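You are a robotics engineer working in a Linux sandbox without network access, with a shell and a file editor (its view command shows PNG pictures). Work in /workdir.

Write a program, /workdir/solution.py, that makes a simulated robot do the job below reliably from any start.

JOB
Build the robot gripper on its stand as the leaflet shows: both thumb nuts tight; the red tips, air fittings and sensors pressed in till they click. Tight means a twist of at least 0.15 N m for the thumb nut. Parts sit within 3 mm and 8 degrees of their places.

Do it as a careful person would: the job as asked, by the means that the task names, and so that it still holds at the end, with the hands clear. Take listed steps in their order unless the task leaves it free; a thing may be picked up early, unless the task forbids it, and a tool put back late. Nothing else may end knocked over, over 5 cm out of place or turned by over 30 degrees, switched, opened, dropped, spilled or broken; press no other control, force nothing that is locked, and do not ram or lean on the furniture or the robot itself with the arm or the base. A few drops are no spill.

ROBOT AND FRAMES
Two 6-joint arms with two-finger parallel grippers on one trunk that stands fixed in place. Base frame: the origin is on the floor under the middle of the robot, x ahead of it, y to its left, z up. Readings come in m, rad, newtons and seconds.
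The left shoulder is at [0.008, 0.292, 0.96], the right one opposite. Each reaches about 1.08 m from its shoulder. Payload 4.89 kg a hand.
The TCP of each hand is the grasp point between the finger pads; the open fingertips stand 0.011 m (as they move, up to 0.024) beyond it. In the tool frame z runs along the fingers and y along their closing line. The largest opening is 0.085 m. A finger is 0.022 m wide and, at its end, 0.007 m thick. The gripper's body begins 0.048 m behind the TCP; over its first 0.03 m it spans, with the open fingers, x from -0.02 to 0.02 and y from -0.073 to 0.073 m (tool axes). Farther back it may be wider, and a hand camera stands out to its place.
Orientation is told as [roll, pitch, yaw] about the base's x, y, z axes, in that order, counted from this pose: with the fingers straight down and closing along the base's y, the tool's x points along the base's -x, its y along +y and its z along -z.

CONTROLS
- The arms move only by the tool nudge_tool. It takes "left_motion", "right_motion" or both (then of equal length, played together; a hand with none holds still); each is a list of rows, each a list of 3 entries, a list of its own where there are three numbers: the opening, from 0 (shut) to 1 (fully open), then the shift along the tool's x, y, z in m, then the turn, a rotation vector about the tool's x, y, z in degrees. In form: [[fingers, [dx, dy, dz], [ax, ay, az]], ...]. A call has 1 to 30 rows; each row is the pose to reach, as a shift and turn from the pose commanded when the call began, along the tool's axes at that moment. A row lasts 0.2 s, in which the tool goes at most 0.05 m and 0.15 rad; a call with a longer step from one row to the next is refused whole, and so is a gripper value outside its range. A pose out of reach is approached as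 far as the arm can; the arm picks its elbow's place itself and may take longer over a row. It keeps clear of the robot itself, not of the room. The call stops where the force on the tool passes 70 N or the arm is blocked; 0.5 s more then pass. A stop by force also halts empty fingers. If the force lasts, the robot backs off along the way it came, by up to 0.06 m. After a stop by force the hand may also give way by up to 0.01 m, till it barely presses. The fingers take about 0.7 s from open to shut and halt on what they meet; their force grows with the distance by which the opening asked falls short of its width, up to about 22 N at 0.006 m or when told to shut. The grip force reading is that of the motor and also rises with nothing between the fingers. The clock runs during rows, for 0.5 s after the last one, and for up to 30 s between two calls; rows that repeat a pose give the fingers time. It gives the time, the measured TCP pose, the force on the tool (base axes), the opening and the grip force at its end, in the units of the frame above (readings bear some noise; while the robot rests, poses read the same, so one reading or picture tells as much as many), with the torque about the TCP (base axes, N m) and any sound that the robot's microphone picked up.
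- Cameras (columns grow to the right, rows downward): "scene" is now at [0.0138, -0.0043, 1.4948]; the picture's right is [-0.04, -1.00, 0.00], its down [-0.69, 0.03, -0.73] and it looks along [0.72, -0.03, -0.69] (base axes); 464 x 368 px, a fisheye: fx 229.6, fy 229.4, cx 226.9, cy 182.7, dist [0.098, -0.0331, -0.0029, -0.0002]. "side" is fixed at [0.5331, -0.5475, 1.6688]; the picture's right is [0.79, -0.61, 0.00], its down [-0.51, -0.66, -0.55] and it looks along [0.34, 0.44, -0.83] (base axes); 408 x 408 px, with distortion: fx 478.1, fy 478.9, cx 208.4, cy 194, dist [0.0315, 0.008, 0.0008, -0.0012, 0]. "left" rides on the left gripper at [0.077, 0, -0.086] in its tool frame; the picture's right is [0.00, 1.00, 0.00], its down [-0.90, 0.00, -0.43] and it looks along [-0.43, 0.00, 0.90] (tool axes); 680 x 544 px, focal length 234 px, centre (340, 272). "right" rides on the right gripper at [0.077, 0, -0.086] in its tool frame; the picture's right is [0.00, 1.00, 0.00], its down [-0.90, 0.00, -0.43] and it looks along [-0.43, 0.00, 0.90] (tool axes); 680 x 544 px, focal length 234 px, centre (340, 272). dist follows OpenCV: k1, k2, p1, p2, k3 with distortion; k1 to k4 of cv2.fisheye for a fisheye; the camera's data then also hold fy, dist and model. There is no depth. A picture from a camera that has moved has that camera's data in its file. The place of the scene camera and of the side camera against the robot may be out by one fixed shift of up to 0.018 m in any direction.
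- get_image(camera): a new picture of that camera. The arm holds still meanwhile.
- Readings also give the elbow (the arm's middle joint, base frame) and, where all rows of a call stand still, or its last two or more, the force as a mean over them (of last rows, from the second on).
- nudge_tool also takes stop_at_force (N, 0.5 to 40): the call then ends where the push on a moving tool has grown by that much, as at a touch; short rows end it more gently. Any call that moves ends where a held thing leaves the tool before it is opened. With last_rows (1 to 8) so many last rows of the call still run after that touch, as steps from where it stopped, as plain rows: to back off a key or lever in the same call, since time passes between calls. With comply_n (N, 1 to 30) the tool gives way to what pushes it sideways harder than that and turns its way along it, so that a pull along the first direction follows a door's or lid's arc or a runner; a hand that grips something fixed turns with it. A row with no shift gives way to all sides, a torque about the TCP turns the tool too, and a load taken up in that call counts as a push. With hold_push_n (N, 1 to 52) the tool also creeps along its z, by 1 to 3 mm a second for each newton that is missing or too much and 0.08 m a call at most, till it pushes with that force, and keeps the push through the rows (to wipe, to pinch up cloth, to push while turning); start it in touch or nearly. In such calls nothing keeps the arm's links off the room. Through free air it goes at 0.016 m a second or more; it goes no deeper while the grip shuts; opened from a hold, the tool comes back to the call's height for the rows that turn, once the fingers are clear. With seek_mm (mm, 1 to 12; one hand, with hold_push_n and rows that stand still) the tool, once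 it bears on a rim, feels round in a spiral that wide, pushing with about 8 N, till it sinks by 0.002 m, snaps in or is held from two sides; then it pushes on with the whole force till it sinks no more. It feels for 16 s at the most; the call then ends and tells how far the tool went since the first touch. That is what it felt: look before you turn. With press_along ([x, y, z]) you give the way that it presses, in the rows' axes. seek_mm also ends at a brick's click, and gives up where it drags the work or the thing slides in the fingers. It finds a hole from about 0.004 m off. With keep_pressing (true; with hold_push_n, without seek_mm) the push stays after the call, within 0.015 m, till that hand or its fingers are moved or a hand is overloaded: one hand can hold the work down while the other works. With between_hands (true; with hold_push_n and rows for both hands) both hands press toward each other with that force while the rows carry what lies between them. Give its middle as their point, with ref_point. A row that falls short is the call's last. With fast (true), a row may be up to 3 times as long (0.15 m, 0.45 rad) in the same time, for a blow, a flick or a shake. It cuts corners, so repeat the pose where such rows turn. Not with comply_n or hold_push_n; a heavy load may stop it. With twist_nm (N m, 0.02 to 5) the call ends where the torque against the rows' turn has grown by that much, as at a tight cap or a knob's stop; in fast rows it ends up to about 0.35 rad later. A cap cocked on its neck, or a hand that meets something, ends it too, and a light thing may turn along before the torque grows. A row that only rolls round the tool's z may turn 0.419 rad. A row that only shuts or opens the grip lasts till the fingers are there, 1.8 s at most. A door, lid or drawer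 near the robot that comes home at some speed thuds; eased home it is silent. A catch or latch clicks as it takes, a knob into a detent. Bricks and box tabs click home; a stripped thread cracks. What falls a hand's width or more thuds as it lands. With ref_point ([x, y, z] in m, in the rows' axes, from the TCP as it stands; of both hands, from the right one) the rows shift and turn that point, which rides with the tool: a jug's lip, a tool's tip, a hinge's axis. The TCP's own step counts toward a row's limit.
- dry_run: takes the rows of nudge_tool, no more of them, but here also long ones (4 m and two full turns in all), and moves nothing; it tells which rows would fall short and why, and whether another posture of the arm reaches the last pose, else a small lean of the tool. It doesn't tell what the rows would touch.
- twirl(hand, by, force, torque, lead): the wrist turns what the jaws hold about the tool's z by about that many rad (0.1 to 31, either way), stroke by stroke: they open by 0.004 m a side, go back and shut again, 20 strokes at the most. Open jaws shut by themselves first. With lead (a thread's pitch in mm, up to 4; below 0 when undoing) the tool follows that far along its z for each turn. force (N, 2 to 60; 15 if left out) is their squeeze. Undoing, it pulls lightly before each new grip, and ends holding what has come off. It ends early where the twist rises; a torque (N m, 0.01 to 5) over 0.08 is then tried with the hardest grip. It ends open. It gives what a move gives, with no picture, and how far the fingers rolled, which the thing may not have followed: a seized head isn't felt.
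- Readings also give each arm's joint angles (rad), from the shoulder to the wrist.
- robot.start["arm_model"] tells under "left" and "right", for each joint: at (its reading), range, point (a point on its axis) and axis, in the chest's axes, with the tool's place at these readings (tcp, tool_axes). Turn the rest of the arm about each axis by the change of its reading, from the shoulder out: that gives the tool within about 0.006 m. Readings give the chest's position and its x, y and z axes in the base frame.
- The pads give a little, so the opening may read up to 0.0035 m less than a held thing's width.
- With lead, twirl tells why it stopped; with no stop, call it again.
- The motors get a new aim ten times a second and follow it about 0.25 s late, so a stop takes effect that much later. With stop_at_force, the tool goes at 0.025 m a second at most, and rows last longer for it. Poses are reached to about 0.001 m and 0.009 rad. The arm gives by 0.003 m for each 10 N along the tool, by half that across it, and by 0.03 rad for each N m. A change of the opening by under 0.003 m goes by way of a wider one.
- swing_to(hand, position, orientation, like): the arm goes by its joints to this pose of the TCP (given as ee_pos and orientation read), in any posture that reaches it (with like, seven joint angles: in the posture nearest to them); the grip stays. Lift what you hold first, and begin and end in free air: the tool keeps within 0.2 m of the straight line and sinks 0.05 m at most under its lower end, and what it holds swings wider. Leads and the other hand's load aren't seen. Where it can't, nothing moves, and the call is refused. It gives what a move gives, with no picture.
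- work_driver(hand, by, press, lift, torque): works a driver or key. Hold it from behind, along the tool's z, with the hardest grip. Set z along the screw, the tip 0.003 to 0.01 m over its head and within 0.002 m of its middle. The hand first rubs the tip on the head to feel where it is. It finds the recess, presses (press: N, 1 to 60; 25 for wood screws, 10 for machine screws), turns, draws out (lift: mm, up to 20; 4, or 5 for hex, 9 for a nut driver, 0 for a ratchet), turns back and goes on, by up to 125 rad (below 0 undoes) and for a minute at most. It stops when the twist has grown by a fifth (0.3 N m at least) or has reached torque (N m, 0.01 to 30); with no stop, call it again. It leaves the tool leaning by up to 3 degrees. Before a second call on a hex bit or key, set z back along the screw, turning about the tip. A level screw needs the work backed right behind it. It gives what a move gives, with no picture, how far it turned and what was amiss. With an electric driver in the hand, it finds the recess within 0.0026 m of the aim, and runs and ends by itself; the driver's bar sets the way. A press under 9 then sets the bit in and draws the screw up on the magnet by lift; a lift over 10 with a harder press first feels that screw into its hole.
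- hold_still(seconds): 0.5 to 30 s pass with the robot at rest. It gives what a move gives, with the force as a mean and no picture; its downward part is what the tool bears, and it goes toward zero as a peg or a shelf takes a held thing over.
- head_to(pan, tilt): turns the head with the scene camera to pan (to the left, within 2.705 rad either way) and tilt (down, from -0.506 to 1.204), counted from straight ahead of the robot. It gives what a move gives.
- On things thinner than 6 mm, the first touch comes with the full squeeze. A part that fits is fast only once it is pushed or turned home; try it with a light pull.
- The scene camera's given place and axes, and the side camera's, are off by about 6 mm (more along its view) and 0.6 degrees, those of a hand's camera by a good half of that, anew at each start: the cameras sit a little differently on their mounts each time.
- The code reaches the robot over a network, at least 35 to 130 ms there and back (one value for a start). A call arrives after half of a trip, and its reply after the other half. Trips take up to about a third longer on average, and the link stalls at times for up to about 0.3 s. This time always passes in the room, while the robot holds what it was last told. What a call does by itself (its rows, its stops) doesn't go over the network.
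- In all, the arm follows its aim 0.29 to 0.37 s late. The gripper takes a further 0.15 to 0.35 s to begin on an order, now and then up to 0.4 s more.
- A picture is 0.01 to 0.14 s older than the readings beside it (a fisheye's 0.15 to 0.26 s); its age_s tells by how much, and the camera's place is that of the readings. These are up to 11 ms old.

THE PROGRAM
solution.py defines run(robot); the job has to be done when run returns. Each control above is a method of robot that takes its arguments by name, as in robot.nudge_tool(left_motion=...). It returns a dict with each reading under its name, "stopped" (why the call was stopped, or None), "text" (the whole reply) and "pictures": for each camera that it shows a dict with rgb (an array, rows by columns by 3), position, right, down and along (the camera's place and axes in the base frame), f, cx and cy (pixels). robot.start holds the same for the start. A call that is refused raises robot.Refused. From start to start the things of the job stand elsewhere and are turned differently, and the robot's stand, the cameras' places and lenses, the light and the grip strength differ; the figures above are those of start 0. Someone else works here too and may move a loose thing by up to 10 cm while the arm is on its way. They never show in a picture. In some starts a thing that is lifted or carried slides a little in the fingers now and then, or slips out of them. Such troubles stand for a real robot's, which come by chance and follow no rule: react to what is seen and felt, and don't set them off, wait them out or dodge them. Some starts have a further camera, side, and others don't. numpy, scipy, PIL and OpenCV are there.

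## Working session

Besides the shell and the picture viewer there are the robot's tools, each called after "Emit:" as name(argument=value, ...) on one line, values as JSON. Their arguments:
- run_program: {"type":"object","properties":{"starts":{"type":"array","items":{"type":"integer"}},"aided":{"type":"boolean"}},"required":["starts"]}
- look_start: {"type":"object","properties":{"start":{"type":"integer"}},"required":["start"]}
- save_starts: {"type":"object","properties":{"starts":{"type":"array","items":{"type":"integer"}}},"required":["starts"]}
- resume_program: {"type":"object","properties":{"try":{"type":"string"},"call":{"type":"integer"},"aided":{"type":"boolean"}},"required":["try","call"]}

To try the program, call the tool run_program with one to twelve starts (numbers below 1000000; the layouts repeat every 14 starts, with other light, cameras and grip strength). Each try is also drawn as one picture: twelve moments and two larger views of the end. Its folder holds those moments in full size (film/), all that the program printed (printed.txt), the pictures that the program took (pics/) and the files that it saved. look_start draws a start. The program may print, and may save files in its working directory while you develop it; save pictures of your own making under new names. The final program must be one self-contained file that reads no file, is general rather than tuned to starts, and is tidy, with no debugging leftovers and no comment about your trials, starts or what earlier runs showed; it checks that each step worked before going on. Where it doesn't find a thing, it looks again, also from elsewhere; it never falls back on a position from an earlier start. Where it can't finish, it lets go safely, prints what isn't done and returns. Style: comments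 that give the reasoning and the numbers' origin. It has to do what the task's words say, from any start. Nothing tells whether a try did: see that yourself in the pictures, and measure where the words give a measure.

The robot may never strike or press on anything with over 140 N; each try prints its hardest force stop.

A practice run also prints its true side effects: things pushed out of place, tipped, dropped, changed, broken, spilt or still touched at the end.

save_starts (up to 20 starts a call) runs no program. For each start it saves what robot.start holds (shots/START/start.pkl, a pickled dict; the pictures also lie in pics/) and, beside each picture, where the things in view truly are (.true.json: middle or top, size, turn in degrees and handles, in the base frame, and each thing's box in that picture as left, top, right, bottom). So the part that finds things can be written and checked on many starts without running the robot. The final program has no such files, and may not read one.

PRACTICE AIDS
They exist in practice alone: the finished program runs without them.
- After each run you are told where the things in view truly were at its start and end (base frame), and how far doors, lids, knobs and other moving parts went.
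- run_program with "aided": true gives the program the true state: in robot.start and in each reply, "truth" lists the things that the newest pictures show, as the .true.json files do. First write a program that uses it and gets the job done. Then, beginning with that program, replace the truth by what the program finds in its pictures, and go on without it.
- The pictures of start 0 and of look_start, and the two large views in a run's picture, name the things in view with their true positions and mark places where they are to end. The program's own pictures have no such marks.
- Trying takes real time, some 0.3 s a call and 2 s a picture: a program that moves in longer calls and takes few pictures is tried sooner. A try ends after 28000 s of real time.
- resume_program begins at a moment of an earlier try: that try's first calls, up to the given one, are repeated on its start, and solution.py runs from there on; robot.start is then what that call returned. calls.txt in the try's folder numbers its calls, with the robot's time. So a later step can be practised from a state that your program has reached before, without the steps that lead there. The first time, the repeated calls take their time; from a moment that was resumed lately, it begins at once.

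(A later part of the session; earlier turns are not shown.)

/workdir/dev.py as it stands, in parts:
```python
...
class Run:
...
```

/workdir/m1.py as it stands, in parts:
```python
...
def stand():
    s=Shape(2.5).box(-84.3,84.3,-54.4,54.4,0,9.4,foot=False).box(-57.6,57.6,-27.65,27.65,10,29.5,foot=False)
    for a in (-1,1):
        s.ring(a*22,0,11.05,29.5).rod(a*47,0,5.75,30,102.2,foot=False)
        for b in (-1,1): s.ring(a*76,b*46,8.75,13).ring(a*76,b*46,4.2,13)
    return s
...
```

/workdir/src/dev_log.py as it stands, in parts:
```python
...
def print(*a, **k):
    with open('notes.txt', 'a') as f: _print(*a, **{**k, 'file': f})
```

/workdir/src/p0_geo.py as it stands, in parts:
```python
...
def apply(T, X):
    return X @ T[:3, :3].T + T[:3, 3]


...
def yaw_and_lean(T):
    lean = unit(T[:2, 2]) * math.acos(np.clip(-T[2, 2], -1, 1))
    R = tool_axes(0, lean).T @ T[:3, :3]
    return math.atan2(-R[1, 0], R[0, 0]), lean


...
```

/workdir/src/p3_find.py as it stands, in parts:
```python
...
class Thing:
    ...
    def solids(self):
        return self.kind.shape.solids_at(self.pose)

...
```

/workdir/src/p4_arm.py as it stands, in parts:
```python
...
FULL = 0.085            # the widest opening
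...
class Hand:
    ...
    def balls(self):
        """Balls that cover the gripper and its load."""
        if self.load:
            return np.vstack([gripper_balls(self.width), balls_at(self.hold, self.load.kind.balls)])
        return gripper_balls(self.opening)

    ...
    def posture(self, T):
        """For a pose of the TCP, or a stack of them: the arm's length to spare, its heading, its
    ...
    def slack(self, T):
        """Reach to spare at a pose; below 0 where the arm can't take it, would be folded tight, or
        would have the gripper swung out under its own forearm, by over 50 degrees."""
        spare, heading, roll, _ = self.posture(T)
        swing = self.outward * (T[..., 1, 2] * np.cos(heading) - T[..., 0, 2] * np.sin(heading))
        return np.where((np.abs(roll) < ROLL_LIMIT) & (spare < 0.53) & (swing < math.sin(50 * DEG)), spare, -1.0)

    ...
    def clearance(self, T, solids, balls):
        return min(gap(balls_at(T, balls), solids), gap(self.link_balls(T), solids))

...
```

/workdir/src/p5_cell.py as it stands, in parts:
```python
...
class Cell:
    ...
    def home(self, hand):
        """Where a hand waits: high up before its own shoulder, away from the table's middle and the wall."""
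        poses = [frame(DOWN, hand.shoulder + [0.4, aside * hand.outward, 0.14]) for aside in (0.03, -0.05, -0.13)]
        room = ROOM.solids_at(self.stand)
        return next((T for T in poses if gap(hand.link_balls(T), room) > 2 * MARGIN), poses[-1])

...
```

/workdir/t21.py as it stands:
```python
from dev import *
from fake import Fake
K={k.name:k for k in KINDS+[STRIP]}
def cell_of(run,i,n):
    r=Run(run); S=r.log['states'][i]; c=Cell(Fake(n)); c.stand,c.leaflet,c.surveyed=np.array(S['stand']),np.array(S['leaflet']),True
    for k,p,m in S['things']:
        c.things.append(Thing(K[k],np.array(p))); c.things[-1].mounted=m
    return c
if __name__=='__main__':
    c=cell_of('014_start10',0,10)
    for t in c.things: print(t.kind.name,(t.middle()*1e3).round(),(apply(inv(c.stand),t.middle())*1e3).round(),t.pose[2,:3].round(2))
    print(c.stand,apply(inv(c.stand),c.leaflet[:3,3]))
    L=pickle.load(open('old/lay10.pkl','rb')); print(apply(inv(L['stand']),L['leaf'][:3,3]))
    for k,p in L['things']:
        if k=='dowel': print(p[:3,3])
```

Emit:
run_program(starts=[28,30,31,32,34,35,37,38,39,40], aided=true)

```text
start 28: the program ran to its end; ended at 1348 s after 482 calls; force stops 0; side effects: gr nut0 on the floor; picture: runs/021_start28/film.png
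truly, at the start (base frame, m): adapter plate middle [0.82, 0.253, 0.747], turned -74.0 degrees; gripper housing middle [0.921, 0.159, 0.758], turned -96.0 degrees; pinion middle [0.676, -0.001, 0.75], turned -23.0 degrees; cover plate middle [0.741, 0.11, 0.756], turned -117.0 degrees; short dowel middle [0.832, -0.317, 0.754], turned -128.0 degrees; toothed rack middle [0.663, 0.224, 0.757], turned 18.0 degrees; spacer collar middle [0.628, 0.126, 0.744], turned -130.0 degrees; gripper finger middle [1.032, -0.334, 0.77], turned -23.0 degrees; short dowel middle [0.802, -0.294, 0.754], turned -35.0 degrees; toothed rack middle [1.046, 0.228, 0.757], turned 116.0 degrees; spacer collar middle [0.693, -0.153, 0.744], turned -48.0 degrees; gripper finger middle [1.076, -0.396, 0.77], turned -78.0 degrees; thumb nut middle [0.695, -0.267, 0.749], turned 68.0 degrees; finger tip middle [0.768, -0.403, 0.751], turned 134.0 degrees; air fitting middle [0.754, -0.158, 0.759], turned 172.0 degrees; jaw sensor middle [0.861, -0.411, 0.764], turned -87.0 degrees
truly, at the end (base frame, m): adapter plate middle [0.855, -0.04, 0.777], turned -90.0 degrees; gripper housing middle [0.855, -0.04, 0.802], turned -90.0 degrees; pinion middle [0.855, -0.04, 0.812], turned -38.0 degrees; cover plate middle [0.856, -0.041, 0.818], turned -90.0 degrees; short dowel middle [0.855, -0.018, 0.768], turned -39.0 degrees; toothed rack middle [0.84, -0.04, 0.819], turned 90.0 degrees; spacer collar middle [0.855, 0.007, 0.826], turned 171.0 degrees; gripper finger middle [1.032, -0.334, 0.77], turned -23.0 degrees; short dowel middle [0.855, -0.062, 0.768], turned 55.0 degrees; toothed rack middle [0.87, -0.04, 0.819], turned -90.0 degrees; spacer collar middle [0.855, -0.087, 0.826],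 turned -36.0 degrees; gripper finger middle [1.076, -0.396, 0.77], turned -78.0 degrees; thumb nut middle [1.167, 1.497, 0.011], turned -169.0 degrees; finger tip middle [0.768, -0.403, 0.751], turned 134.0 degrees; air fitting middle [0.754, -0.158, 0.759], turned 172.0 degrees; jaw sensor middle [0.861, -0.411, 0.764], turned -87.0 degrees
UNDONE ['thumb nut'] calls 482

start 30: the program ran to its end; ended at 2285 s after 879 calls; force stops 1, the hardest at 85 N; side effects: gr finger1 is still touched; picture: runs/021_start30/film.png
truly, at the start (base frame, m): adapter plate middle [0.809, 0.224, 0.747], turned -91.0 degrees; gripper housing middle [0.924, 0.26, 0.758], turned -88.0 degrees; pinion middle [0.972, 0.432, 0.75], turned 171.0 degrees; cover plate middle [0.735, 0.19, 0.756], turned -90.0 degrees; short dowel middle [0.714, -0.289, 0.754], turned 82.0 degrees; toothed rack middle [0.641, 0.264, 0.757], turned -14.0 degrees; spacer collar middle [0.657, 0.186, 0.744], turned 65.0 degrees; gripper finger middle [0.779, 0.004, 0.77], turned -122.0 degrees; short dowel middle [0.846, -0.161, 0.754], turned 124.0 degrees; toothed rack middle [1.036, 0.362, 0.757], turned -45.0 degrees; spacer collar middle [0.709, -0.197, 0.744], turned -85.0 degrees; gripper finger middle [0.835, -0.094, 0.77], turned 98.0 degrees; thumb nut middle [0.689, -0.1, 0.749], turned 3.0 degrees; finger tip middle [0.776, -0.15, 0.751], turned -101.0 degrees; air fitting middle [0.954, -0.125, 0.759], turned -178.0 degrees; jaw sensor middle [0.924, 0.042, 0.764], turned 111.0 degrees
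truly, at the end (base frame, m): adapter plate middle [0.855, 0.06, 0.777], turned 90.0 degrees; gripper housing middle [0.855, 0.061, 0.802], turned -90.0 degrees; pinion middle [0.855, 0.06, 0.812], turned 46.0 degrees; cover plate middle [0.855, 0.06, 0.818], turned -90.0 degrees; toothed rack middle [0.87, 0.06, 0.819], turned -90.0 degrees; spacer collar middle [0.855, 0.107, 0.826], turned 85.0 degrees; gripper finger middle [0.863, 0.041, 0.853], turned -90.0 degrees; short dowel middle [0.855, 0.038, 0.768], turned -90.0 degrees; toothed rack middle [0.84, 0.06, 0.819], turned 90.0 degrees; gripper finger middle [0.845, 0.075, 0.869], turned 90.0 degrees; thumb nut middle [0.855, 0.013, 0.84], turned 4.0 degrees; finger tip middle [0.776, -0.15, 0.751], turned -101.0 degrees; air fitting middle [0.954, -0.125, 0.759], turned -178.0 degrees; jaw sensor middle [0.7, 0.042, 0.764], turned 111.0 degrees; thumb nut middle [0.855, 0.107, 0.84], turned -167.0 degrees; finger tip middle [1.05, -0.247, 0.751], turned 13.0 degrees
EXC read(self.robot.nudge_tool(**{self.side + "_motion": rows}, **options))
              ~~~~~~~~~~~~~~~~~~~~~^^^^^^^^^^^^^^^^^^^^^^^^^^^^^^^^^^^^^^^^^^^^
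  File "solution.py", line 2170, in g
    if time.time() - T0 > CAP: raise TimeUp()
                               ^^^^^^^^^^^^^^
<run_path>.TimeUp

start 31: the program ran to its end; ended at 2218 s after 668 calls; force stops 0; side effects: none; picture: runs/021_start31/film.png
truly, at the start (base frame, m): adapter plate middle [1.04, 0.487, 0.747], turned 63.0 degrees; gripper housing middle [0.903, 0.392, 0.758], turned -103.0 degrees; pinion middle [0.917, 0.524, 0.75], turned 79.0 degrees; cover plate middle [0.763, 0.327, 0.756], turned -61.0 degrees; short dowel middle [0.671, 0.017, 0.754], turned 103.0 degrees; toothed rack middle [0.677, 0.362, 0.757], turned 98.0 degrees; spacer collar middle [1.064, -0.103, 0.744], turned 9.0 degrees; gripper finger middle [0.684, 0.133, 0.77], turned -154.0 degrees; short dowel middle [0.94, 0.068, 0.754], turned -34.0 degrees; toothed rack middle [0.828, 0.534, 0.757], turned 7.0 degrees; spacer collar middle [0.73, -0.163, 0.744], turned -157.0 degrees; gripper finger middle [0.746, 0.184, 0.77], turned -127.0 degrees; thumb nut middle [0.748, 0.064, 0.749], turned 55.0 degrees; finger tip middle [0.797, -0.155, 0.751], turned 168.0 degrees; air fitting middle [0.859, -0.145, 0.759], turned 140.0 degrees; jaw sensor middle [0.881, -0.021, 0.764], turned -59.0 degrees
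truly, at the end (base frame, m): adapter plate middle [0.855, 0.16, 0.777], turned 90.0 degrees; gripper housing middle [0.855, 0.16, 0.802], turned 90.0 degrees; pinion middle [0.855, 0.16, 0.812], turned 53.0 degrees; cover plate middle [0.856, 0.161, 0.818], turned -90.0 degrees; short dowel middle [0.855, 0.182, 0.768], turned 43.0 degrees; toothed rack middle [0.87, 0.159, 0.819], turned -90.0 degrees; spacer collar middle [0.855, 0.113, 0.826], turned 131.0 degrees; gripper finger middle [0.944, 0.193, 0.751], turned 85.0 degrees; short dowel middle [0.855, 0.138, 0.768], turned -65.0 degrees; toothed rack middle [0.84, 0.161, 0.819], turned 90.0 degrees; spacer collar middle [0.855, 0.206, 0.826], turned -112.0 degrees; gripper finger middle [0.863, 0.14, 0.853], turned -90.0 degrees; thumb nut middle [0.855, 0.113, 0.84], turned 43.0 degrees; finger tip middle [0.797, -0.155, 0.751], turned 168.0 degrees; air fitting middle [0.859, -0.145, 0.759], turned 140.0 degrees; jaw sensor middle [0.881, -0.021, 0.764], turned -59.0 degrees
UNDONE ['finger'] calls 668

start 32: the program ran to its end; ended at 2025 s after 787 calls; force stops 0; side effects: none; picture: runs/021_start32/film.png
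truly, at the start (base frame, m): adapter plate middle [0.841, 0.18, 0.747], turned 79.0 degrees; gripper housing middle [0.928, 0.311, 0.758], turned -169.0 degrees; pinion middle [0.798, 0.28, 0.75], turned -36.0 degrees; cover plate middle [0.732, 0.145, 0.756], turned -85.0 degrees; short dowel middle [0.738, -0.379, 0.754], turned -110.0 degrees; toothed rack middle [0.711, 0.243, 0.757], turned -173.0 degrees; spacer collar middle [0.7, 0.021, 0.744], turned 118.0 degrees; gripper finger middle [0.932, -0.038, 0.77], turned -42.0 degrees; short dowel middle [1.001, -0.233, 0.754], turned -6.0 degrees; toothed rack middle [0.744, 0.35, 0.757], turned -93.0 degrees; spacer collar middle [1.003, -0.276, 0.744], turned -161.0 degrees; gripper finger middle [0.721, -0.116, 0.77], turned -175.0 degrees; thumb nut middle [0.695, -0.193, 0.749], turned -3.0 degrees; finger tip middle [0.781, -0.001, 0.751], turned -17.0 degrees; air fitting middle [0.743, -0.297, 0.759], turned 28.0 degrees; jaw sensor middle [0.847, -0.157, 0.764], turned 158.0 degrees
truly, at the end (base frame, m): adapter plate middle [0.855, 0.01, 0.777], turned -90.0 degrees; gripper housing middle [0.855, 0.01, 0.802], turned 90.0 degrees; pinion middle [0.855, 0.01, 0.812], turned -46.0 degrees; cover plate middle [0.855, 0.01, 0.818], turned -90.0 degrees; short dowel middle [0.855, 0.032, 0.768], turned -91.0 degrees; toothed rack middle [0.87, 0.011, 0.819], turned -90.0 degrees; spacer collar middle [0.854, -0.037, 0.826], turned -39.0 degrees; gripper finger middle [0.863, -0.008, 0.853], turned -90.0 degrees; short dowel middle [0.855, -0.012, 0.768], turned -36.0 degrees; toothed rack middle [0.84, 0.01, 0.819], turned 90.0 degrees; spacer collar middle [0.855, 0.057, 0.826], turned -130.0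 degrees; gripper finger middle [0.847, 0.029, 0.853], turned 90.0 degrees; thumb nut middle [0.855, -0.037, 0.84], turned -15.0 degrees; finger tip middle [0.853, -0.008, 0.877], turned 90.0 degrees; air fitting middle [0.868, 0.085, 0.807], turned -18.0 degrees; jaw sensor middle [0.847, -0.157, 0.764], turned 158.0 degrees
EXC read(self.robot.nudge_tool(**{self.side + "_motion": rows}, **options))
              ~~~~~~~~~~~~~~~~~~~~~^^^^^^^^^^^^^^^^^^^^^^^^^^^^^^^^^^^^^^^^^^^^
  File "solution.py", line 2170, in g
    if time.time() - T0 > CAP: raise TimeUp()
                               ^^^^^^^^^^^^^^
<run_path>.TimeUp

start 34: the program ran to its end; ended at 774 s after 283 calls; force stops 0; side effects: none; picture: runs/021_start34/film.png
truly, at the start (base frame, m): adapter plate middle [0.728, 0.326, 0.747], turned -44.0 degrees; gripper housing middle [0.921, 0.264, 0.758], turned -98.0 degrees; pinion middle [0.718, -0.096, 0.75], turned -93.0 degrees; cover plate middle [0.736, 0.152, 0.756], turned -97.0 degrees; short dowel middle [0.821, 0.106, 0.754], turned 120.0 degrees; toothed rack middle [0.833, 0.241, 0.757], turned -59.0 degrees; spacer collar middle [0.731, 0.039, 0.744], turned 14.0 degrees; gripper finger middle [0.854, -0.111, 0.77], turned -55.0 degrees; short dowel middle [0.869, -0.3, 0.754], turned 145.0 degrees; toothed rack middle [1.071, 0.324, 0.757], turned 49.0 degrees; spacer collar middle [0.778, -0.148, 0.744], turned -96.0 degrees; gripper finger middle [0.781, -0.192, 0.77], turned 132.0 degrees; thumb nut middle [0.783, 0.057, 0.749], turned 158.0 degrees; finger tip middle [0.864, -0.172, 0.751], turned -119.0 degrees; air fitting middle [0.735, -0.027, 0.759], turned -105.0 degrees; jaw sensor middle [0.751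, -0.292, 0.764], turned 153.0 degrees
truly, at the end (base frame, m): adapter plate middle [0.855, 0.009, 0.777], turned -90.0 degrees; gripper housing middle [0.964, 0.107, 0.758], turned 90.0 degrees; pinion middle [0.718, -0.096, 0.75], turned -93.0 degrees; cover plate middle [0.736, 0.152, 0.756], turned -97.0 degrees; short dowel middle [0.855, -0.012, 0.768], turned 60.0 degrees; toothed rack middle [0.833, 0.241, 0.757], turned -59.0 degrees; spacer collar middle [0.731, 0.039, 0.744], turned 14.0 degrees; gripper finger middle [0.854, -0.111, 0.77], turned -55.0 degrees; short dowel middle [0.855, 0.032, 0.768], turned -170.0 degrees; toothed rack middle [1.071, 0.324, 0.757], turned 49.0 degrees; spacer collar middle [0.778, -0.148, 0.744], turned -96.0 degrees; gripper finger middle [0.781, -0.192, 0.77], turned 132.0 degrees; thumb nut middle [0.783, 0.057, 0.749], turned 158.0 degrees; finger tip middle [0.864, -0.172, 0.751], turned -119.0 degrees; air fitting middle [0.735, -0.027, 0.759], turned -105.0 degrees; jaw sensor middle [0.751, -0.292, 0.764], turned 153.0 degrees
UNDONE ['housing'] calls 283

start 35: the program ran to its end; ended at 2506 s after 988 calls; force stops 0; side effects: none; picture: runs/021_start35/film.png
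truly, at the start (base frame, m): adapter plate middle [0.801, 0.272, 0.747], turned -120.0 degrees; gripper housing middle [0.919, 0.258, 0.758], turned -132.0 degrees; pinion middle [0.661, 0.377, 0.75], turned -15.0 degrees; cover plate middle [0.687, 0.304, 0.756], turned -136.0 degrees; short dowel middle [0.519, -0.013, 0.754], turned 54.0 degrees; toothed rack middle [0.747, 0.41, 0.757], turned 41.0 degrees; spacer collar middle [0.468, 0.088, 0.744], turned -16.0 degrees; gripper finger middle [0.578, -0.193, 0.77], turned -59.0 degrees; short dowel middle [0.589, -0.267, 0.754], turned -48.0 degrees; toothed rack middle [1.014, 0.235, 0.757], turned -161.0 degrees; spacer collar middle [0.814, 0.14, 0.744], turned -177.0 degrees; gripper finger middle [0.593, 0.259, 0.77], turned 23.0 degrees; thumb nut middle [0.539, 0.087, 0.749], turned -116.0 degrees; finger tip middle [0.457, -0.13, 0.751], turned 103.0 degrees; air fitting middle [0.623, 0.047, 0.759], turned -120.0 degrees; jaw sensor middle [0.486, -0.053, 0.764], turned -126.0 degrees
truly, at the end (base frame, m): adapter plate middle [0.718, 0.145, 0.777], turned 45.0 degrees; gripper housing middle [0.718, 0.145, 0.802], turned -135.0 degrees; pinion middle [0.718, 0.145, 0.812], turned -15.0 degrees; cover plate middle [0.718, 0.145, 0.818], turned -135.0 degrees; short dowel middle [0.702, 0.13, 0.768], turned 29.0 degrees; toothed rack middle [0.729, 0.135, 0.819], turned -135.0 degrees; spacer collar middle [0.751, 0.178, 0.826], turned 16.0 degrees; gripper finger middle [0.725, 0.163, 0.853], turned 45.0 degrees; short dowel middle [0.733, 0.16, 0.768], turned -3.0 degrees; toothed rack middle [0.706, 0.155, 0.819], turned 45.0 degrees; spacer collar middle [0.684, 0.112, 0.826], turned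 -85.0 degrees; gripper finger middle [0.71, 0.127, 0.853], turned -135.0 degrees; thumb nut middle [0.751, 0.178, 0.84], turned -133.0 degrees; finger tip middle [0.733, 0.156, 0.877], turned -136.0 degrees; air fitting middle [0.655, 0.102, 0.807], turned -74.0 degrees; jaw sensor middle [0.761, 0.208, 0.808], turned -21.0 degrees
UNDONE [] calls 988

start 37: the program ran to its end; ended at 1815 s after 690 calls; force stops 0; side effects: none; picture: runs/021_start37/film.png
truly, at the start (base frame, m): adapter plate middle [0.882, 0.278, 0.747], turned 79.0 degrees; gripper housing middle [0.972, 0.302, 0.758], turned -89.0 degrees; pinion middle [0.835, 0.054, 0.75], turned -131.0 degrees; cover plate middle [0.789, 0.279, 0.756], turned -82.0 degrees; short dowel middle [0.833, 0.011, 0.754], turned 94.0 degrees; toothed rack middle [0.89, 0.443, 0.757], turned -20.0 degrees; spacer collar middle [0.759, 0.159, 0.744], turned -27.0 degrees; gripper finger middle [0.905, -0.142, 0.77], turned -25.0 degrees; short dowel middle [0.753, 0.08, 0.754], turned 77.0 degrees; toothed rack middle [0.7, 0.361, 0.757], turned 57.0 degrees; spacer collar middle [0.841, 0.129, 0.744], turned -76.0 degrees; gripper finger middle [0.692, 0.142, 0.77], turned 149.0 degrees; thumb nut middle [0.748, -0.058, 0.749], turned -49.0 degrees; finger tip middle [0.83, -0.029, 0.751], turned 59.0 degrees; air fitting middle [0.743, 0.031, 0.759], turned 160.0 degrees; jaw sensor middle [0.783, 0.037, 0.764], turned -132.0 degrees
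truly, at the end (base frame, m): adapter plate middle [0.905, 0.11, 0.777], turned -90.0 degrees; gripper housing middle [0.905, 0.11, 0.802], turned -90.0 degrees; pinion middle [0.905, 0.11, 0.812], turned -115.0 degrees; cover plate middle [0.905, 0.11, 0.818], turned -90.0 degrees; short dowel middle [0.905, 0.088, 0.768], turned 49.0 degrees; toothed rack middle [0.92, 0.11, 0.819], turned -90.0 degrees; spacer collar middle [0.906, 0.157, 0.826], turned 17.0 degrees; gripper finger middle [0.898, 0.131, 0.853], turned 90.0 degrees; short dowel middle [0.905, 0.132, 0.768], turned 3.0 degrees; toothed rack middle [0.89, 0.112, 0.819], turned 90.0 degrees; spacer collar middle [0.905, 0.063, 0.826], turned -7.0 degrees; gripper finger middle [0.912, 0.091, 0.853], turned -90.0 degrees; thumb nut middle [0.905, 0.157, 0.84], turned -48.0 degrees; finger tip middle [0.902, 0.091, 0.877], turned 90.0 degrees; air fitting middle [0.919, 0.185, 0.807], turned -110.0 degrees; jaw sensor middle [0.919, 0.035, 0.808], turned 172.0 degrees
UNDONE [] calls 690

start 38: the program ran to its end; ended at 24 s after 5 calls; force stops 0; side effects: none; picture: runs/021_start38/film.png
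truly, at the start (base frame, m): adapter plate middle [0.92, 0.399, 0.747], turned 72.0 degrees; gripper housing middle [0.989, 0.192, 0.758], turned -138.0 degrees; pinion middle [1.051, 0.096, 0.75], turned 173.0 degrees; cover plate middle [0.854, 0.234, 0.756], turned -136.0 degrees; short dowel middle [0.647, -0.309, 0.754], turned 161.0 degrees; toothed rack middle [0.957, 0.284, 0.757], turned -131.0 degrees; spacer collar middle [0.904, 0.105, 0.744], turned 82.0 degrees; gripper finger middle [0.671, 0.261, 0.77], turned -52.0 degrees; short dowel middle [0.674, -0.272, 0.754], turned 71.0 degrees; toothed rack middle [1.074, 0.323, 0.757], turned 144.0 degrees; spacer collar middle [0.644, 0.016, 0.744], turned -95.0 degrees; gripper finger middle [0.731, 0.151, 0.77], turned -54.0 degrees; thumb nut middle [0.597, -0.13, 0.749], turned 118.0 degrees; finger tip middle [0.603, 0.183, 0.751], turned -149.0 degrees; air fitting middle [0.595, -0.036, 0.759], turned 170.0 degrees; jaw sensor middle [0.471, -0.078, 0.764], turned -58.0 degrees
truly, at the end (base frame, m): adapter plate middle [0.92, 0.399, 0.747], turned 72.0 degrees; gripper housing middle [0.989, 0.192, 0.758], turned -138.0 degrees; pinion middle [1.051, 0.096, 0.75], turned 173.0 degrees; cover plate middle [0.854, 0.234, 0.756], turned -136.0 degrees; short dowel middle [0.647, -0.309, 0.754], turned 161.0 degrees; toothed rack middle [0.957, 0.284, 0.757], turned -131.0 degrees; spacer collar middle [0.904, 0.105, 0.744], turned 82.0 degrees; gripper finger middle [0.671, 0.261, 0.77], turned -52.0 degrees; short dowel middle [0.674, -0.272, 0.754], turned 71.0 degrees; toothed rack middle [1.074, 0.323, 0.757], turned 144.0 degrees; spacer collar middle [0.644, 0.016, 0.744], turned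 -95.0 degrees; gripper finger middle [0.731, 0.151, 0.77], turned -54.0 degrees; thumb nut middle [0.597, -0.13, 0.749], turned 118.0 degrees; finger tip middle [0.603, 0.183, 0.751], turned -149.0 degrees; air fitting middle [0.595, -0.036, 0.759], turned 170.0 degrees; jaw sensor middle [0.471, -0.078, 0.764], turned -58.0 degrees
UNDONE ['dowel'] calls 5

start 39: the program ran to its end; ended at 2155 s after 799 calls; force stops 0; side effects: gr finger1 on the floor; picture: runs/021_start39/film.png
truly, at the start (base frame, m): adapter plate middle [0.764, 0.332, 0.747], turned -166.0 degrees; gripper housing middle [0.925, 0.215, 0.758], turned -92.0 degrees; pinion middle [0.744, -0.091, 0.75], turned -179.0 degrees; cover plate middle [0.712, 0.151, 0.756], turned -95.0 degrees; short dowel middle [0.913, -0.081, 0.754], turned -93.0 degrees; toothed rack middle [0.897, 0.363, 0.757], turned -119.0 degrees; spacer collar middle [0.788, -0.009, 0.744], turned 105.0 degrees; gripper finger middle [0.862, -0.112, 0.77], turned -173.0 degrees; short dowel middle [0.808, -0.303, 0.754], turned 26.0 degrees; toothed rack middle [1.0, 0.294, 0.757], turned -98.0 degrees; spacer collar middle [0.664, -0.057, 0.744], turned 86.0 degrees; gripper finger middle [1.055, -0.327, 0.77], turned 129.0 degrees; thumb nut middle [0.785, 0.155, 0.749], turned -117.0 degrees; finger tip middle [1.014, -0.383, 0.751], turned 71.0 degrees; air fitting middle [0.854, -0.198, 0.759], turned 36.0 degrees; jaw sensor middle [0.742, -0.371, 0.764], turned 103.0 degrees
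truly, at the end (base frame, m): adapter plate middle [0.855, 0.01, 0.777], turned 90.0 degrees; gripper housing middle [0.855, 0.011, 0.802], turned -90.0 degrees; pinion middle [0.855, 0.01, 0.812], turned -166.0 degrees; cover plate middle [0.855, 0.01, 0.818], turned -90.0 degrees; short dowel middle [0.855, -0.012, 0.768], turned -60.0 degrees; toothed rack middle [0.84, 0.009, 0.819], turned 90.0 degrees; spacer collar middle [0.855, -0.037, 0.826], turned 129.0 degrees; gripper finger middle [0.862, -0.008, 0.853], turned -90.0 degrees; short dowel middle [0.855, 0.032, 0.768], turned 71.0 degrees; toothed rack middle [0.87, 0.011, 0.819], turned -90.0 degrees; spacer collar middle [0.854, 0.057, 0.826], turned 125.0 degrees; gripper finger middle [0.321, 0.053, 0.011], turned -180.0 degrees; thumb nut middle [0.855, 0.057, 0.84], turned -136.0 degrees; finger tip middle [1.014, -0.383, 0.751], turned 71.0 degrees; air fitting middle [0.854, -0.198, 0.759], turned 36.0 degrees; jaw sensor middle [0.742, -0.371, 0.764], turned 103.0 degrees
EXC ose, self.robot.get_image(camera=self.side)["pictures"][self.side]["rgb"])
                                      ~~~~~~~~~~~~~~~~~~~~^^^^^^^^^^^^^^^^^^
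  File "solution.py", line 2170, in g
    if time.time() - T0 > CAP: raise TimeUp()
                               ^^^^^^^^^^^^^^
<run_path>.TimeUp

start 40: the program ran to its end; ended at 2246 s after 780 calls; force stops 0; side effects: none; picture: runs/021_start40/film.png
truly, at the start (base frame, m): adapter plate middle [0.847, 0.206, 0.747], turned -96.0 degrees; gripper housing middle [0.785, 0.32, 0.758], turned -1.0 degrees; pinion middle [0.94, 0.433, 0.75], turned 109.0 degrees; cover plate middle [0.696, 0.117, 0.756], turned -105.0 degrees; short dowel middle [0.871, -0.173, 0.754], turned -60.0 degrees; toothed rack middle [0.743, 0.417, 0.757], turned 11.0 degrees; spacer collar middle [1.023, -0.295, 0.744], turned -44.0 degrees; gripper finger middle [0.828, -0.166, 0.77], turned -18.0 degrees; short dowel middle [0.858, -0.038, 0.754], turned 72.0 degrees; toothed rack middle [0.872, 0.43, 0.757], turned -137.0 degrees; spacer collar middle [0.792, 0.005, 0.744], turned 44.0 degrees; gripper finger middle [0.942, 0.109, 0.77], turned -157.0 degrees; thumb nut middle [0.678, -0.195, 0.749], turned 110.0 degrees; finger tip middle [0.635, -0.146, 0.751], turned -62.0 degrees; air fitting middle [0.67, -0.074, 0.759], turned -151.0 degrees; jaw sensor middle [0.641, -0.255, 0.764], turned 133.0 degrees
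truly, at the end (base frame, m): adapter plate middle [0.856, 0.06, 0.777], turned -90.0 degrees; gripper housing middle [0.855, 0.06, 0.802], turned -90.0 degrees; pinion middle [0.855, 0.06, 0.812], turned 170.0 degrees; cover plate middle [0.855, 0.06, 0.818], turned 90.0 degrees; short dowel middle [0.855, 0.082, 0.768], turned -30.0 degrees; toothed rack middle [0.84, 0.057, 0.819], turned 90.0 degrees; spacer collar middle [0.856, 0.107, 0.826], turned -15.0 degrees; gripper finger middle [0.847, 0.076, 0.853], turned 91.0 degrees; short dowel middle [0.855, 0.038, 0.768], turned 67.0 degrees; toothed rack middle [0.87, 0.063, 0.819], turned -90.0 degrees; spacer collar middle [0.855, 0.012, 0.826], turned 51.0 degrees; gripper finger middle [0.862, 0.044, 0.853], turned -90.0 degrees; thumb nut middle [0.855, 0.107, 0.84], turned 109.0 degrees; finger tip middle [0.635, -0.146, 0.751], turned -62.0 degrees; air fitting middle [0.67, -0.074, 0.759], turned -151.0 degrees; jaw sensor middle [0.641, -0.255, 0.764], turned 133.0 degrees
UNDONE ['finger'] calls 780
```

```bash
cd /workdir; cat > sumry.sh <<'EOF'
#!/bin/bash
r=$1; shift
for s in "$@"; do echo "--- $s"; grep -E "TROUBLE|DROP|found|rummage|NO CARRY|relook|missing \['|in place|Stopped|Error" runs/${r}_start$s/notes.txt | sed -e 's/np.float64//g; s/array//g; s/  */ /g; s/\.,/,/g; s/\.\]/]/g' | grep -v "was dropped" | cut -c1-130; done
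EOF
chmod +x sumry.sh; ./sumry.sh 021 28 30 31 32 34 38 39 40
```

```text
--- 28
[96] DROP adapter plate [-272.63 -32.88 48.59]
[106] found [('adapter plate', ([819, 243, 747]), ([0, 0, 1]), (0.77))]
[306] TROUBLE the fingers didn't get the thumb nut [ 694.4 -267.2 773.7]
[315] found [('thumb nut', ([ 627, -272, 749]), ([0, 0, 1]), (0.74))]
[327] DROP thumb nut [-53.23 -11.98 180.04]
[343] in place? 0.28 [0. 0. 0. 0. 0. 0]
[404] found [('adapter plate', ([855, -40, 777]), ([-0, 0, 1]), (0.85))]
Stopped: a thumb nut was not found
--- 30
[78] DROP dowel [ 23.99 -3.47 127.99]
[95] in place? 0.31 [ 0. 0. 16. 0. 0. 0]
[127] rummage 1.16 0.51 [964.2 26.97 744.01] [ 0.88 0.47 -0.06]
[127] found [('dowel', ([964, 27, 744]), ([ 0.88, 0.47, -0.06]), (0.51))]
[156] relook [('dowel', ([ 839, -279, 745]), ([0.97, 0.26, 0. ]), 0.71)]
[180] TROUBLE the dowel slipped out of the fingers [848.7 33.2 911.1]
[196] in place? 0.29 [0. 0. 0. 0. 0. 0]
[228] rummage 1.11 0.56 [836.49 -21.9 754.06] [1. 0.05 0.02]
[228] found [('dowel', ([836, -22, 754]), ([1. , 0.05, 0.02]), (0.56))]
[257] relook [('dowel', ([739, -59, 753]), ([0, 0, 1]), 0.71)]
[288] TROUBLE the dowel slipped out of the fingers [807. -39.2 881.6]
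[336] rummage 1.2 0.67 [828.54 -23.81 754.59] [ 0.99 0.14 -0.01]
[336] found [('dowel', ([829, -24, 755]), ([ 0.99, 0.14, -0.01]), (0.67))]
[364] relook [('dowel', ([739, -59, 753]), ([0, 0, 1]), 0.8)]
[392] TROUBLE the left arm stopped in row 3: the force on the tool passed its limit at 85 N (the readings are from after the stop)
[406] found [('adapter plate', ([809, 224, 747]), ([0, 0, 1]), (0.74))]
[414] TROUBLE the adapter plate slipped out of the fingers [815.1 197.6 893.7]
[458] rummage 1.54 0.7 [775.2 149.52 765.01] [-0.12 -0.06 0.99]
[458] found [('adapter plate', ([775, 150, 765]), ([-0.12, -0.06, 0.99]), (0.7))]
[480] relook [('adapter plate', ([799, 362, 747]), ([0, 0, 1]), 0.76)]
[491] DROP adapter plate [ 0. 0. 128.46]
[506] in place? 0.74 [ 0.4 -0.3 0. 0.2 -0. -0.5]
[516] found [('adapter plate', ([855, 60, 777]), ([0, 0, 1]), (0.78))]
[544] DROP pinion [-20.6 6.53 127.74]
[558] in place? 0.23 [ 0. 0. 16. 0. 0. 0]
[589] rummage 1.15 0.61 [869.9 87.49 818.33] [ 0.39 -0.64 0.66]
[589] found [('pinion', ([870, 87, 818]), ([ 0.39, -0.64, 0.66]), (0.61))]
[618] relook [('pinion', ([818, 203, 748]), ([0, 0, 1]), 0.69)]
[676] TROUBLE the rack slipped out of the fingers [860.7 250.3 814.2]
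[689] found [('rack', ([853, 298, 751]), ([0, 0, 1]), (0.54))]
[748] DROP collar [-47. 0. 128.16]
[762] in place? 0.5 [-0.2 -0.5 -0.1 -3. 0.1 -0. ]
[772] found [('collar', ([855, 107, 826]), ([-0, 0, 1]), (0.82))]
--- 31
[248] DROP collar [ 47. -0. 127.73]
[262] in place? 0.64 [-0.2 -0. 0.1 1.5 -1. 0. ]
[272] found [('collar', ([855, 113, 826]), ([-0, 0, 1]), (0.88))]
[401] DROP finger [-19.18 -9.13 168.26]
[416] found [('finger', ([951, 193, 757]), ([ 0. , -0.92, -0.39]), (0.66))]
[416] NO CARRY [(([951.39, 192.63, 757.26]), ([ 0. , -0.92, -0.39]))]
[428] NO CARRY [(([951.19, 192.84, 757.26]), ([ 0. , -0.92, -0.39]))]
[443] NO CARRY [(([950.75, 192.62, 757.26]), ([ 0. , -0.92, -0.39]))]
[458] NO CARRY [(([950.81, 192.74, 757.26]), ([ 0. , -0.92, -0.39]))]
[473] NO CARRY [(([950.75, 192.64, 757.26]), ([ 0. , -0.92, -0.39]))]
[488] NO CARRY [(([950.77, 192.76, 757.26]), ([ 0. , -0.92, -0.39]))]
[503] NO CARRY [(([950.76, 193.04, 757.26]), ([ 0. , -0.92, -0.39]))]
[517] NO CARRY [(([951.26, 192.69, 757.26]), ([ 0. , -0.92, -0.39]))]
[529] NO CARRY [(([951.52, 192.52, 757.26]), ([ 0. , -0.92, -0.39]))]
[543] NO CARRY [(([951.05, 192.77, 757.26]), ([ 0. , -0.92, -0.39]))]
[557] NO CARRY [(([950.95, 192.92, 757.26]), ([ 0. , -0.92, -0.39]))]
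[572] NO CARRY [(([951.46, 192.96, 757.26]), ([ 0. , -0.92, -0.39]))]
[587] NO CARRY [(([950.62, 192.75, 757.26]), ([ 0. , -0.92, -0.39]))]
[602] NO CARRY [(([950.75, 193.04, 757.26]), ([ 0. , -0.92, -0.39]))]
[616] NO CARRY [(([951.41, 192.96, 757.26]), ([ 0. , -0.92, -0.39]))]
[630] NO CARRY [(([951.3 , 192.73, 753.79]), ([0, 1, 0]))]
[642] NO CARRY [(([951.24, 192.67, 757.26]), ([ 0. , -0.92, -0.39]))]
[654] NO CARRY [(([951.5 , 192.69, 757.26]), ([ 0. , -0.92, -0.39]))]
[667] NO CARRY [(([951.2 , 192.89, 757.26]), ([ 0. , -0.92, -0.39]))]
Stopped: the finger could not be mounted
--- 32
[80] DROP dowel [-22. -0. 127.61]
[95] in place? 0.31 [0. 0. 0. 0. 0. 0]
[126] rummage 1.19 0.57 [867.19 40.48 773.22] [ 0.53 0.85 -0.01]
[126] found [('dowel', ([867, 40, 773]), ([ 0.53, 0.85, -0.01]), (0.57))]
[135] TROUBLE the dowel is caught [854. 38.3 797.2]
[181] rummage 1.3 0.69 [848.76 28.99 774.37] [ 0.68 0.73 -0.05]
[181] found [('dowel', ([849, 29, 774]), ([ 0.68, 0.73, -0.05]), (0.69))]
[234] rummage 1.16 0.54 [ 779.29 -189.7 743.87] [ 0.99 0.17 -0.03]
[234] relook [('dowel', ([ 779, -190, 744]), ([ 0.99, 0.17, -0.03]), 0.54)]
[288] relook [('dowel', ([ 779, -188, 745]), ([0.97, 0.26, 0. ]), 0.56)]
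[331] DROP adapter plate [-142.95 -11.72 128.26]
[345] found [('adapter plate', ([846, 148, 747]), ([0, 0, 1]), (0.75))]
[470] DROP collar [ 24.32 -60.5 127.62]
[485] in place? 0.23 [0. 0. 8. 0. 0. 0]
[515] rummage 1.04 0.67 [812.31 -58.13 753.52] [-0.04 0.01 1. ]
[515] found [('collar', ([812, -58, 754]), ([-0.04, 0.01, 1. ]), (0.67))]
[542] relook [('collar', ([719, 12, 744]), ([0, 0, 1]), 0.81)]
--- 34
[112] TROUBLE the fingers met something on the way to the housing [922.1 263.7 773.6]
[121] found [('housing', ([954, 349, 753]), ([0, 0, 1]), (0.7))]
[129] DROP housing [-82.95 24.26 127.76]
[206] found [('dowel', ([855, 32, 767]), ([-0, 0, 1]), (0.72))]
Stopped: a housing was not found
--- 38
Stopped: no clear way for the right hand
--- 39
[61] DROP dowel [ 36.71 10.74 127.84]
[76] in place? 0.36 [ 0. 0. 12. 0. 0. 0]
[108] rummage 1.33 0.65 [851.53 -9.16 774.71] [0.94 0.34 0.01]
[108] found [('dowel', ([852, -9, 775]), ([0.94, 0.34, 0.01]), (0.65))]
[168] rummage 1.14 0.47 [719.12 -8.86 742.44] [0.95 0.31 0.02]
[168] relook [('dowel', ([719, -9, 742]), ([0.95, 0.31, 0.02]), 0.47)]
[228] rummage 1.11 0.46 [719.75 -7.44 743.46] [ 0.93 0.36 -0.01]
[228] relook [('dowel', ([720, -7, 743]), ([ 0.93, 0.36, -0.01]), 0.46)]
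[287] rummage 1.11 0.43 [718.19 -8.81 742.84] [ 0.94 0.33 -0.04]
[287] relook [('dowel', ([718, -9, 743]), ([ 0.94, 0.33, -0.04]), 0.43)]
[346] rummage 1.15 0.48 [718.9 -8.98 743.09] [-1. -0.04 0.01]
[346] relook [('dowel', ([719, -9, 743]), ([-1. , -0.04, 0.01]), 0.48)]
[410] rummage 1.17 0.48 [719.56 -6.12 743.16] [0.94 0.34 0.04]
[410] relook [('dowel', ([720, -6, 743]), ([0.94, 0.34, 0.04]), 0.48)]
[436] relook [('dowel', ([720, -8, 745]), ([0.97, 0.26, 0. ]), 0.54)]
[603] DROP cover plate [ -0. 0. 127.58]
[618] in place? 0.67 [ 0.1 -0.5 0. 0. -0.7 -0.2]
[628] found [('cover plate', ([855, 10, 818]), ([-0, 0, 1]), (0.69))]
[787] DROP finger [ 3.33 -10.27 167.85]
--- 40
[147] TROUBLE the housing slipped out of the fingers [805.9 242.6 886.8]
[161] found [('housing', ([795, 290, 753]), ([0, 0, 1]), (0.69))]
[192] DROP pinion [-63.24 14.28 128.26]
[206] in place? 0.19 [ 0. 0. 16. 0. 0. 0]
[237] rummage 1.2 0.6 [870.58 132.72 810.08] [-0.01 0.01 1. ]
[237] found [('pinion', ([871, 133, 810]), ([-0.01, 0.01, 1. ]), (0.6))]
[267] relook [('pinion', ([821, 203, 748]), ([0, 0, 1]), 0.63)]
[297] TROUBLE the rack slipped out of the fingers [863.1 256.1 809.4]
[311] found [('rack', ([872, 367, 751]), ([0, 0, 1]), (0.45))]
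[337] DROP rack [-42.18 -24.43 128.21]
[351] found [('rack', ([798, 180, 746]), ([ 0, -1, 0]), (0.56))]
[377] relook [('rack', ([799, 243, 751]), ([0, 0, 1]), 0.57)]
[424] DROP collar [ 52.16 -41.72 128.21]
[439] found [('collar', ([714, -40, 744]), ([0, 0, 1]), (0.64))]
[592] TROUBLE the finger slipped out of the fingers [ 830.6 -123.8 825.1]
[606] found [('finger', ([ 826, -156, 760]), ([0, 0, 1]), (0.61))]
[629] TROUBLE the finger slipped out of the fingers [848.9 70.2 907.6]
[645] in place? 0.32 [0. 0. 0. 0. 0. 0]
[705] found [('collar', ([855, 13, 826]), ([-0, 0, 1]), (0.68))]
Stopped: a finger was not found
```

```bash
cd /workdir && sed -n '/^\[38[0-9]\]/,/^\[40[0-9]\]/p' runs/021_start30/notes.txt | cut -c1-200 | head; cat > t46.py <<'EOF'
from t21 import *
def moves(run,a,b):
    r=Run(run)
    for m in r.log['moves']:
        if a<=m[-1]<=b: print(m[-1],m[0],'aim',(m[1][:3,3]*1e3).round(),'at',(m[2][:3,3]*1e3).round(),'yaw %.2f'%yaw_and_lean(m[2])[0],np.round(yaw_and_lean(m[2])[1],2),'rows',m[5],m[7],(m[3] or '')[:60])
    return r
if __name__=='__main__':
    r=moves('021_start30',387,394)
    S=r.log['states'][1392]
    print([(k,(np.array(p)[:3,3]*1e3).round().tolist()) for k,p,m in S['things'] if k in('adapter plate','cover plate','housing','rack')])
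    r=moves('021_start38',0,9); print(r.log['states'].keys())
    c=cell_of('021_start38',99,10); 
    for h,d in zip(c.hands,r.log['states'][99]['hands']):
        h.aim=np.array(d['aim']); h.opening=FULL; c.surveyed=False
        print(h.side,h.slack(h.aim),h.posture(h.aim)[:3],h.clearance(h.aim,c.solids(h),h.balls()),c.home(h)[:3,3])
    print(c.stand[:3,3],apply(inv(c.stand),c.leaflet[:3,3]))
EOF
python3 t46.py; grep -n "39[12]" runs/021_start30/calls.txt | head -4 | cut -c1-400
```

```text
[380] push 8 False  [ 1.  -0.4  5.   0.1 -0.5  0.2] [0.7 0.3 6.8] 
[381] push 10 True stopped in row 6: it sank an [-0.1 -0.1  4.7  0.3 -1.4  0.3] [ 1.7 -0.1 -0.1] the left tool went since the first touch: [-0.0018, 0.0, -0.0003]
[385] after 118 0.68 [-0.05  0.53 -0.02] [-0.16 -0.02 -0.  ]
[390] press -0.15 [-2.6  1.8 11.5] 
[391] #### step 2 t 967.8 cpu 661.01
[391] == adapter plate left True 0.87 (0.0, 0.0, 0.0) 4.8
[392] TROUBLE the left arm stopped in row 3: the force on the tool passed its limit at 85 N (the readings are from after the stop); the commanded pose is now the measured one [836.7 100.6 845.1]
[392] recover state 1392 view 119
[406] found [('adapter plate', array([809., 224., 747.]), array([0., 0., 1.]), np.float64(0.74))]
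387 left aim [855.  82. 826.] at [855.  82. 825.] yaw -1.57 [-0.  0.] rows 1 [-0.4 -0.1 -0.2] 
388 left aim [855.  82. 815.] at [855.  82. 815.] yaw -1.57 [-0.  0.] rows 4 [-0.4  0.2  1.3] 
389 left aim [855.  82. 801.] at [855.  82. 806.] yaw -1.57 [-0.  0.] rows 15 [0.2 0.4 1.6] stopped in row 15 (left hand): the force on the tool changed
390 left aim [855.  82. 806.] at [855.  81. 806.] yaw -1.57 [0. 0.] rows 6 [-2.6  1.8 11.5] 
391 left aim [855.  81. 846.] at [855.  80. 846.] yaw -1.57 [-0.  0.] rows 2 [ 0.4 -0.2 -0.1] 
392 left aim [809. 224. 820.] at [837. 101. 845.] yaw -1.62 [-0.   -0.06] rows 7 [1.  1.  0.4] stopped in row 3 (left hand): the force on the tool passed i
393 left aim [837. 101. 865.] at [836.  98. 866.] yaw -1.61 [ 0.   -0.04] rows 1 [ 0.8 -0.4 -0.6] 
394 left aim [866. 125. 854.] at [865. 125. 855.] yaw -1.56 [0.   0.01] rows 2 [-0.5  0.2  0.1] 
[('cover plate', [735.0, 190.0, 752.0]), ('adapter plate', [809.0, 224.0, 740.0]), ('housing', [924.0, 260.0, 740.0]), ('rack', [641.0, 264.0, 740.0]), ('rack', [1036.0, 362.0, 740.0])]
1 right aim [ 700. -400. 1130.] at [ 699. -401. 1132.] yaw 0.40 [0.46 0.19] rows 5 [ 0.6  0.1 -0.5] 
3 left aim [ 536.  272. 1130.] at [ 536.  272. 1129.] yaw -0.40 [ 0.46 -0.19] rows 5 [ 0.4 -0.7 -1.2] 
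5 left aim [ 460.  450. 1100.] at [ 459.  451. 1100.] yaw -0.00 [ 0. -0.] rows 6 [-0.6 -0.2 -0.3] 
dict_keys([99])
right 0.27048038710958355 (np.float64(0.27048038710958355), np.float64(-0.3012278614111769), np.float64(-0.6378786415044686)) -0.008973562002608348 [ 0.46 -0.45  1.1 ]
left 0.34416466300245924 (np.float64(0.34416466300245924), np.float64(0.41570240618138765), np.float64(0.4157634711818415)) 0.1 [0.46 0.45 1.1 ]
[0.787 0.077 0.74 ] [0.049 0.114 0.   ]
391:391 967.8 s nudge_tool
392:392 971.1 s nudge_tool
```

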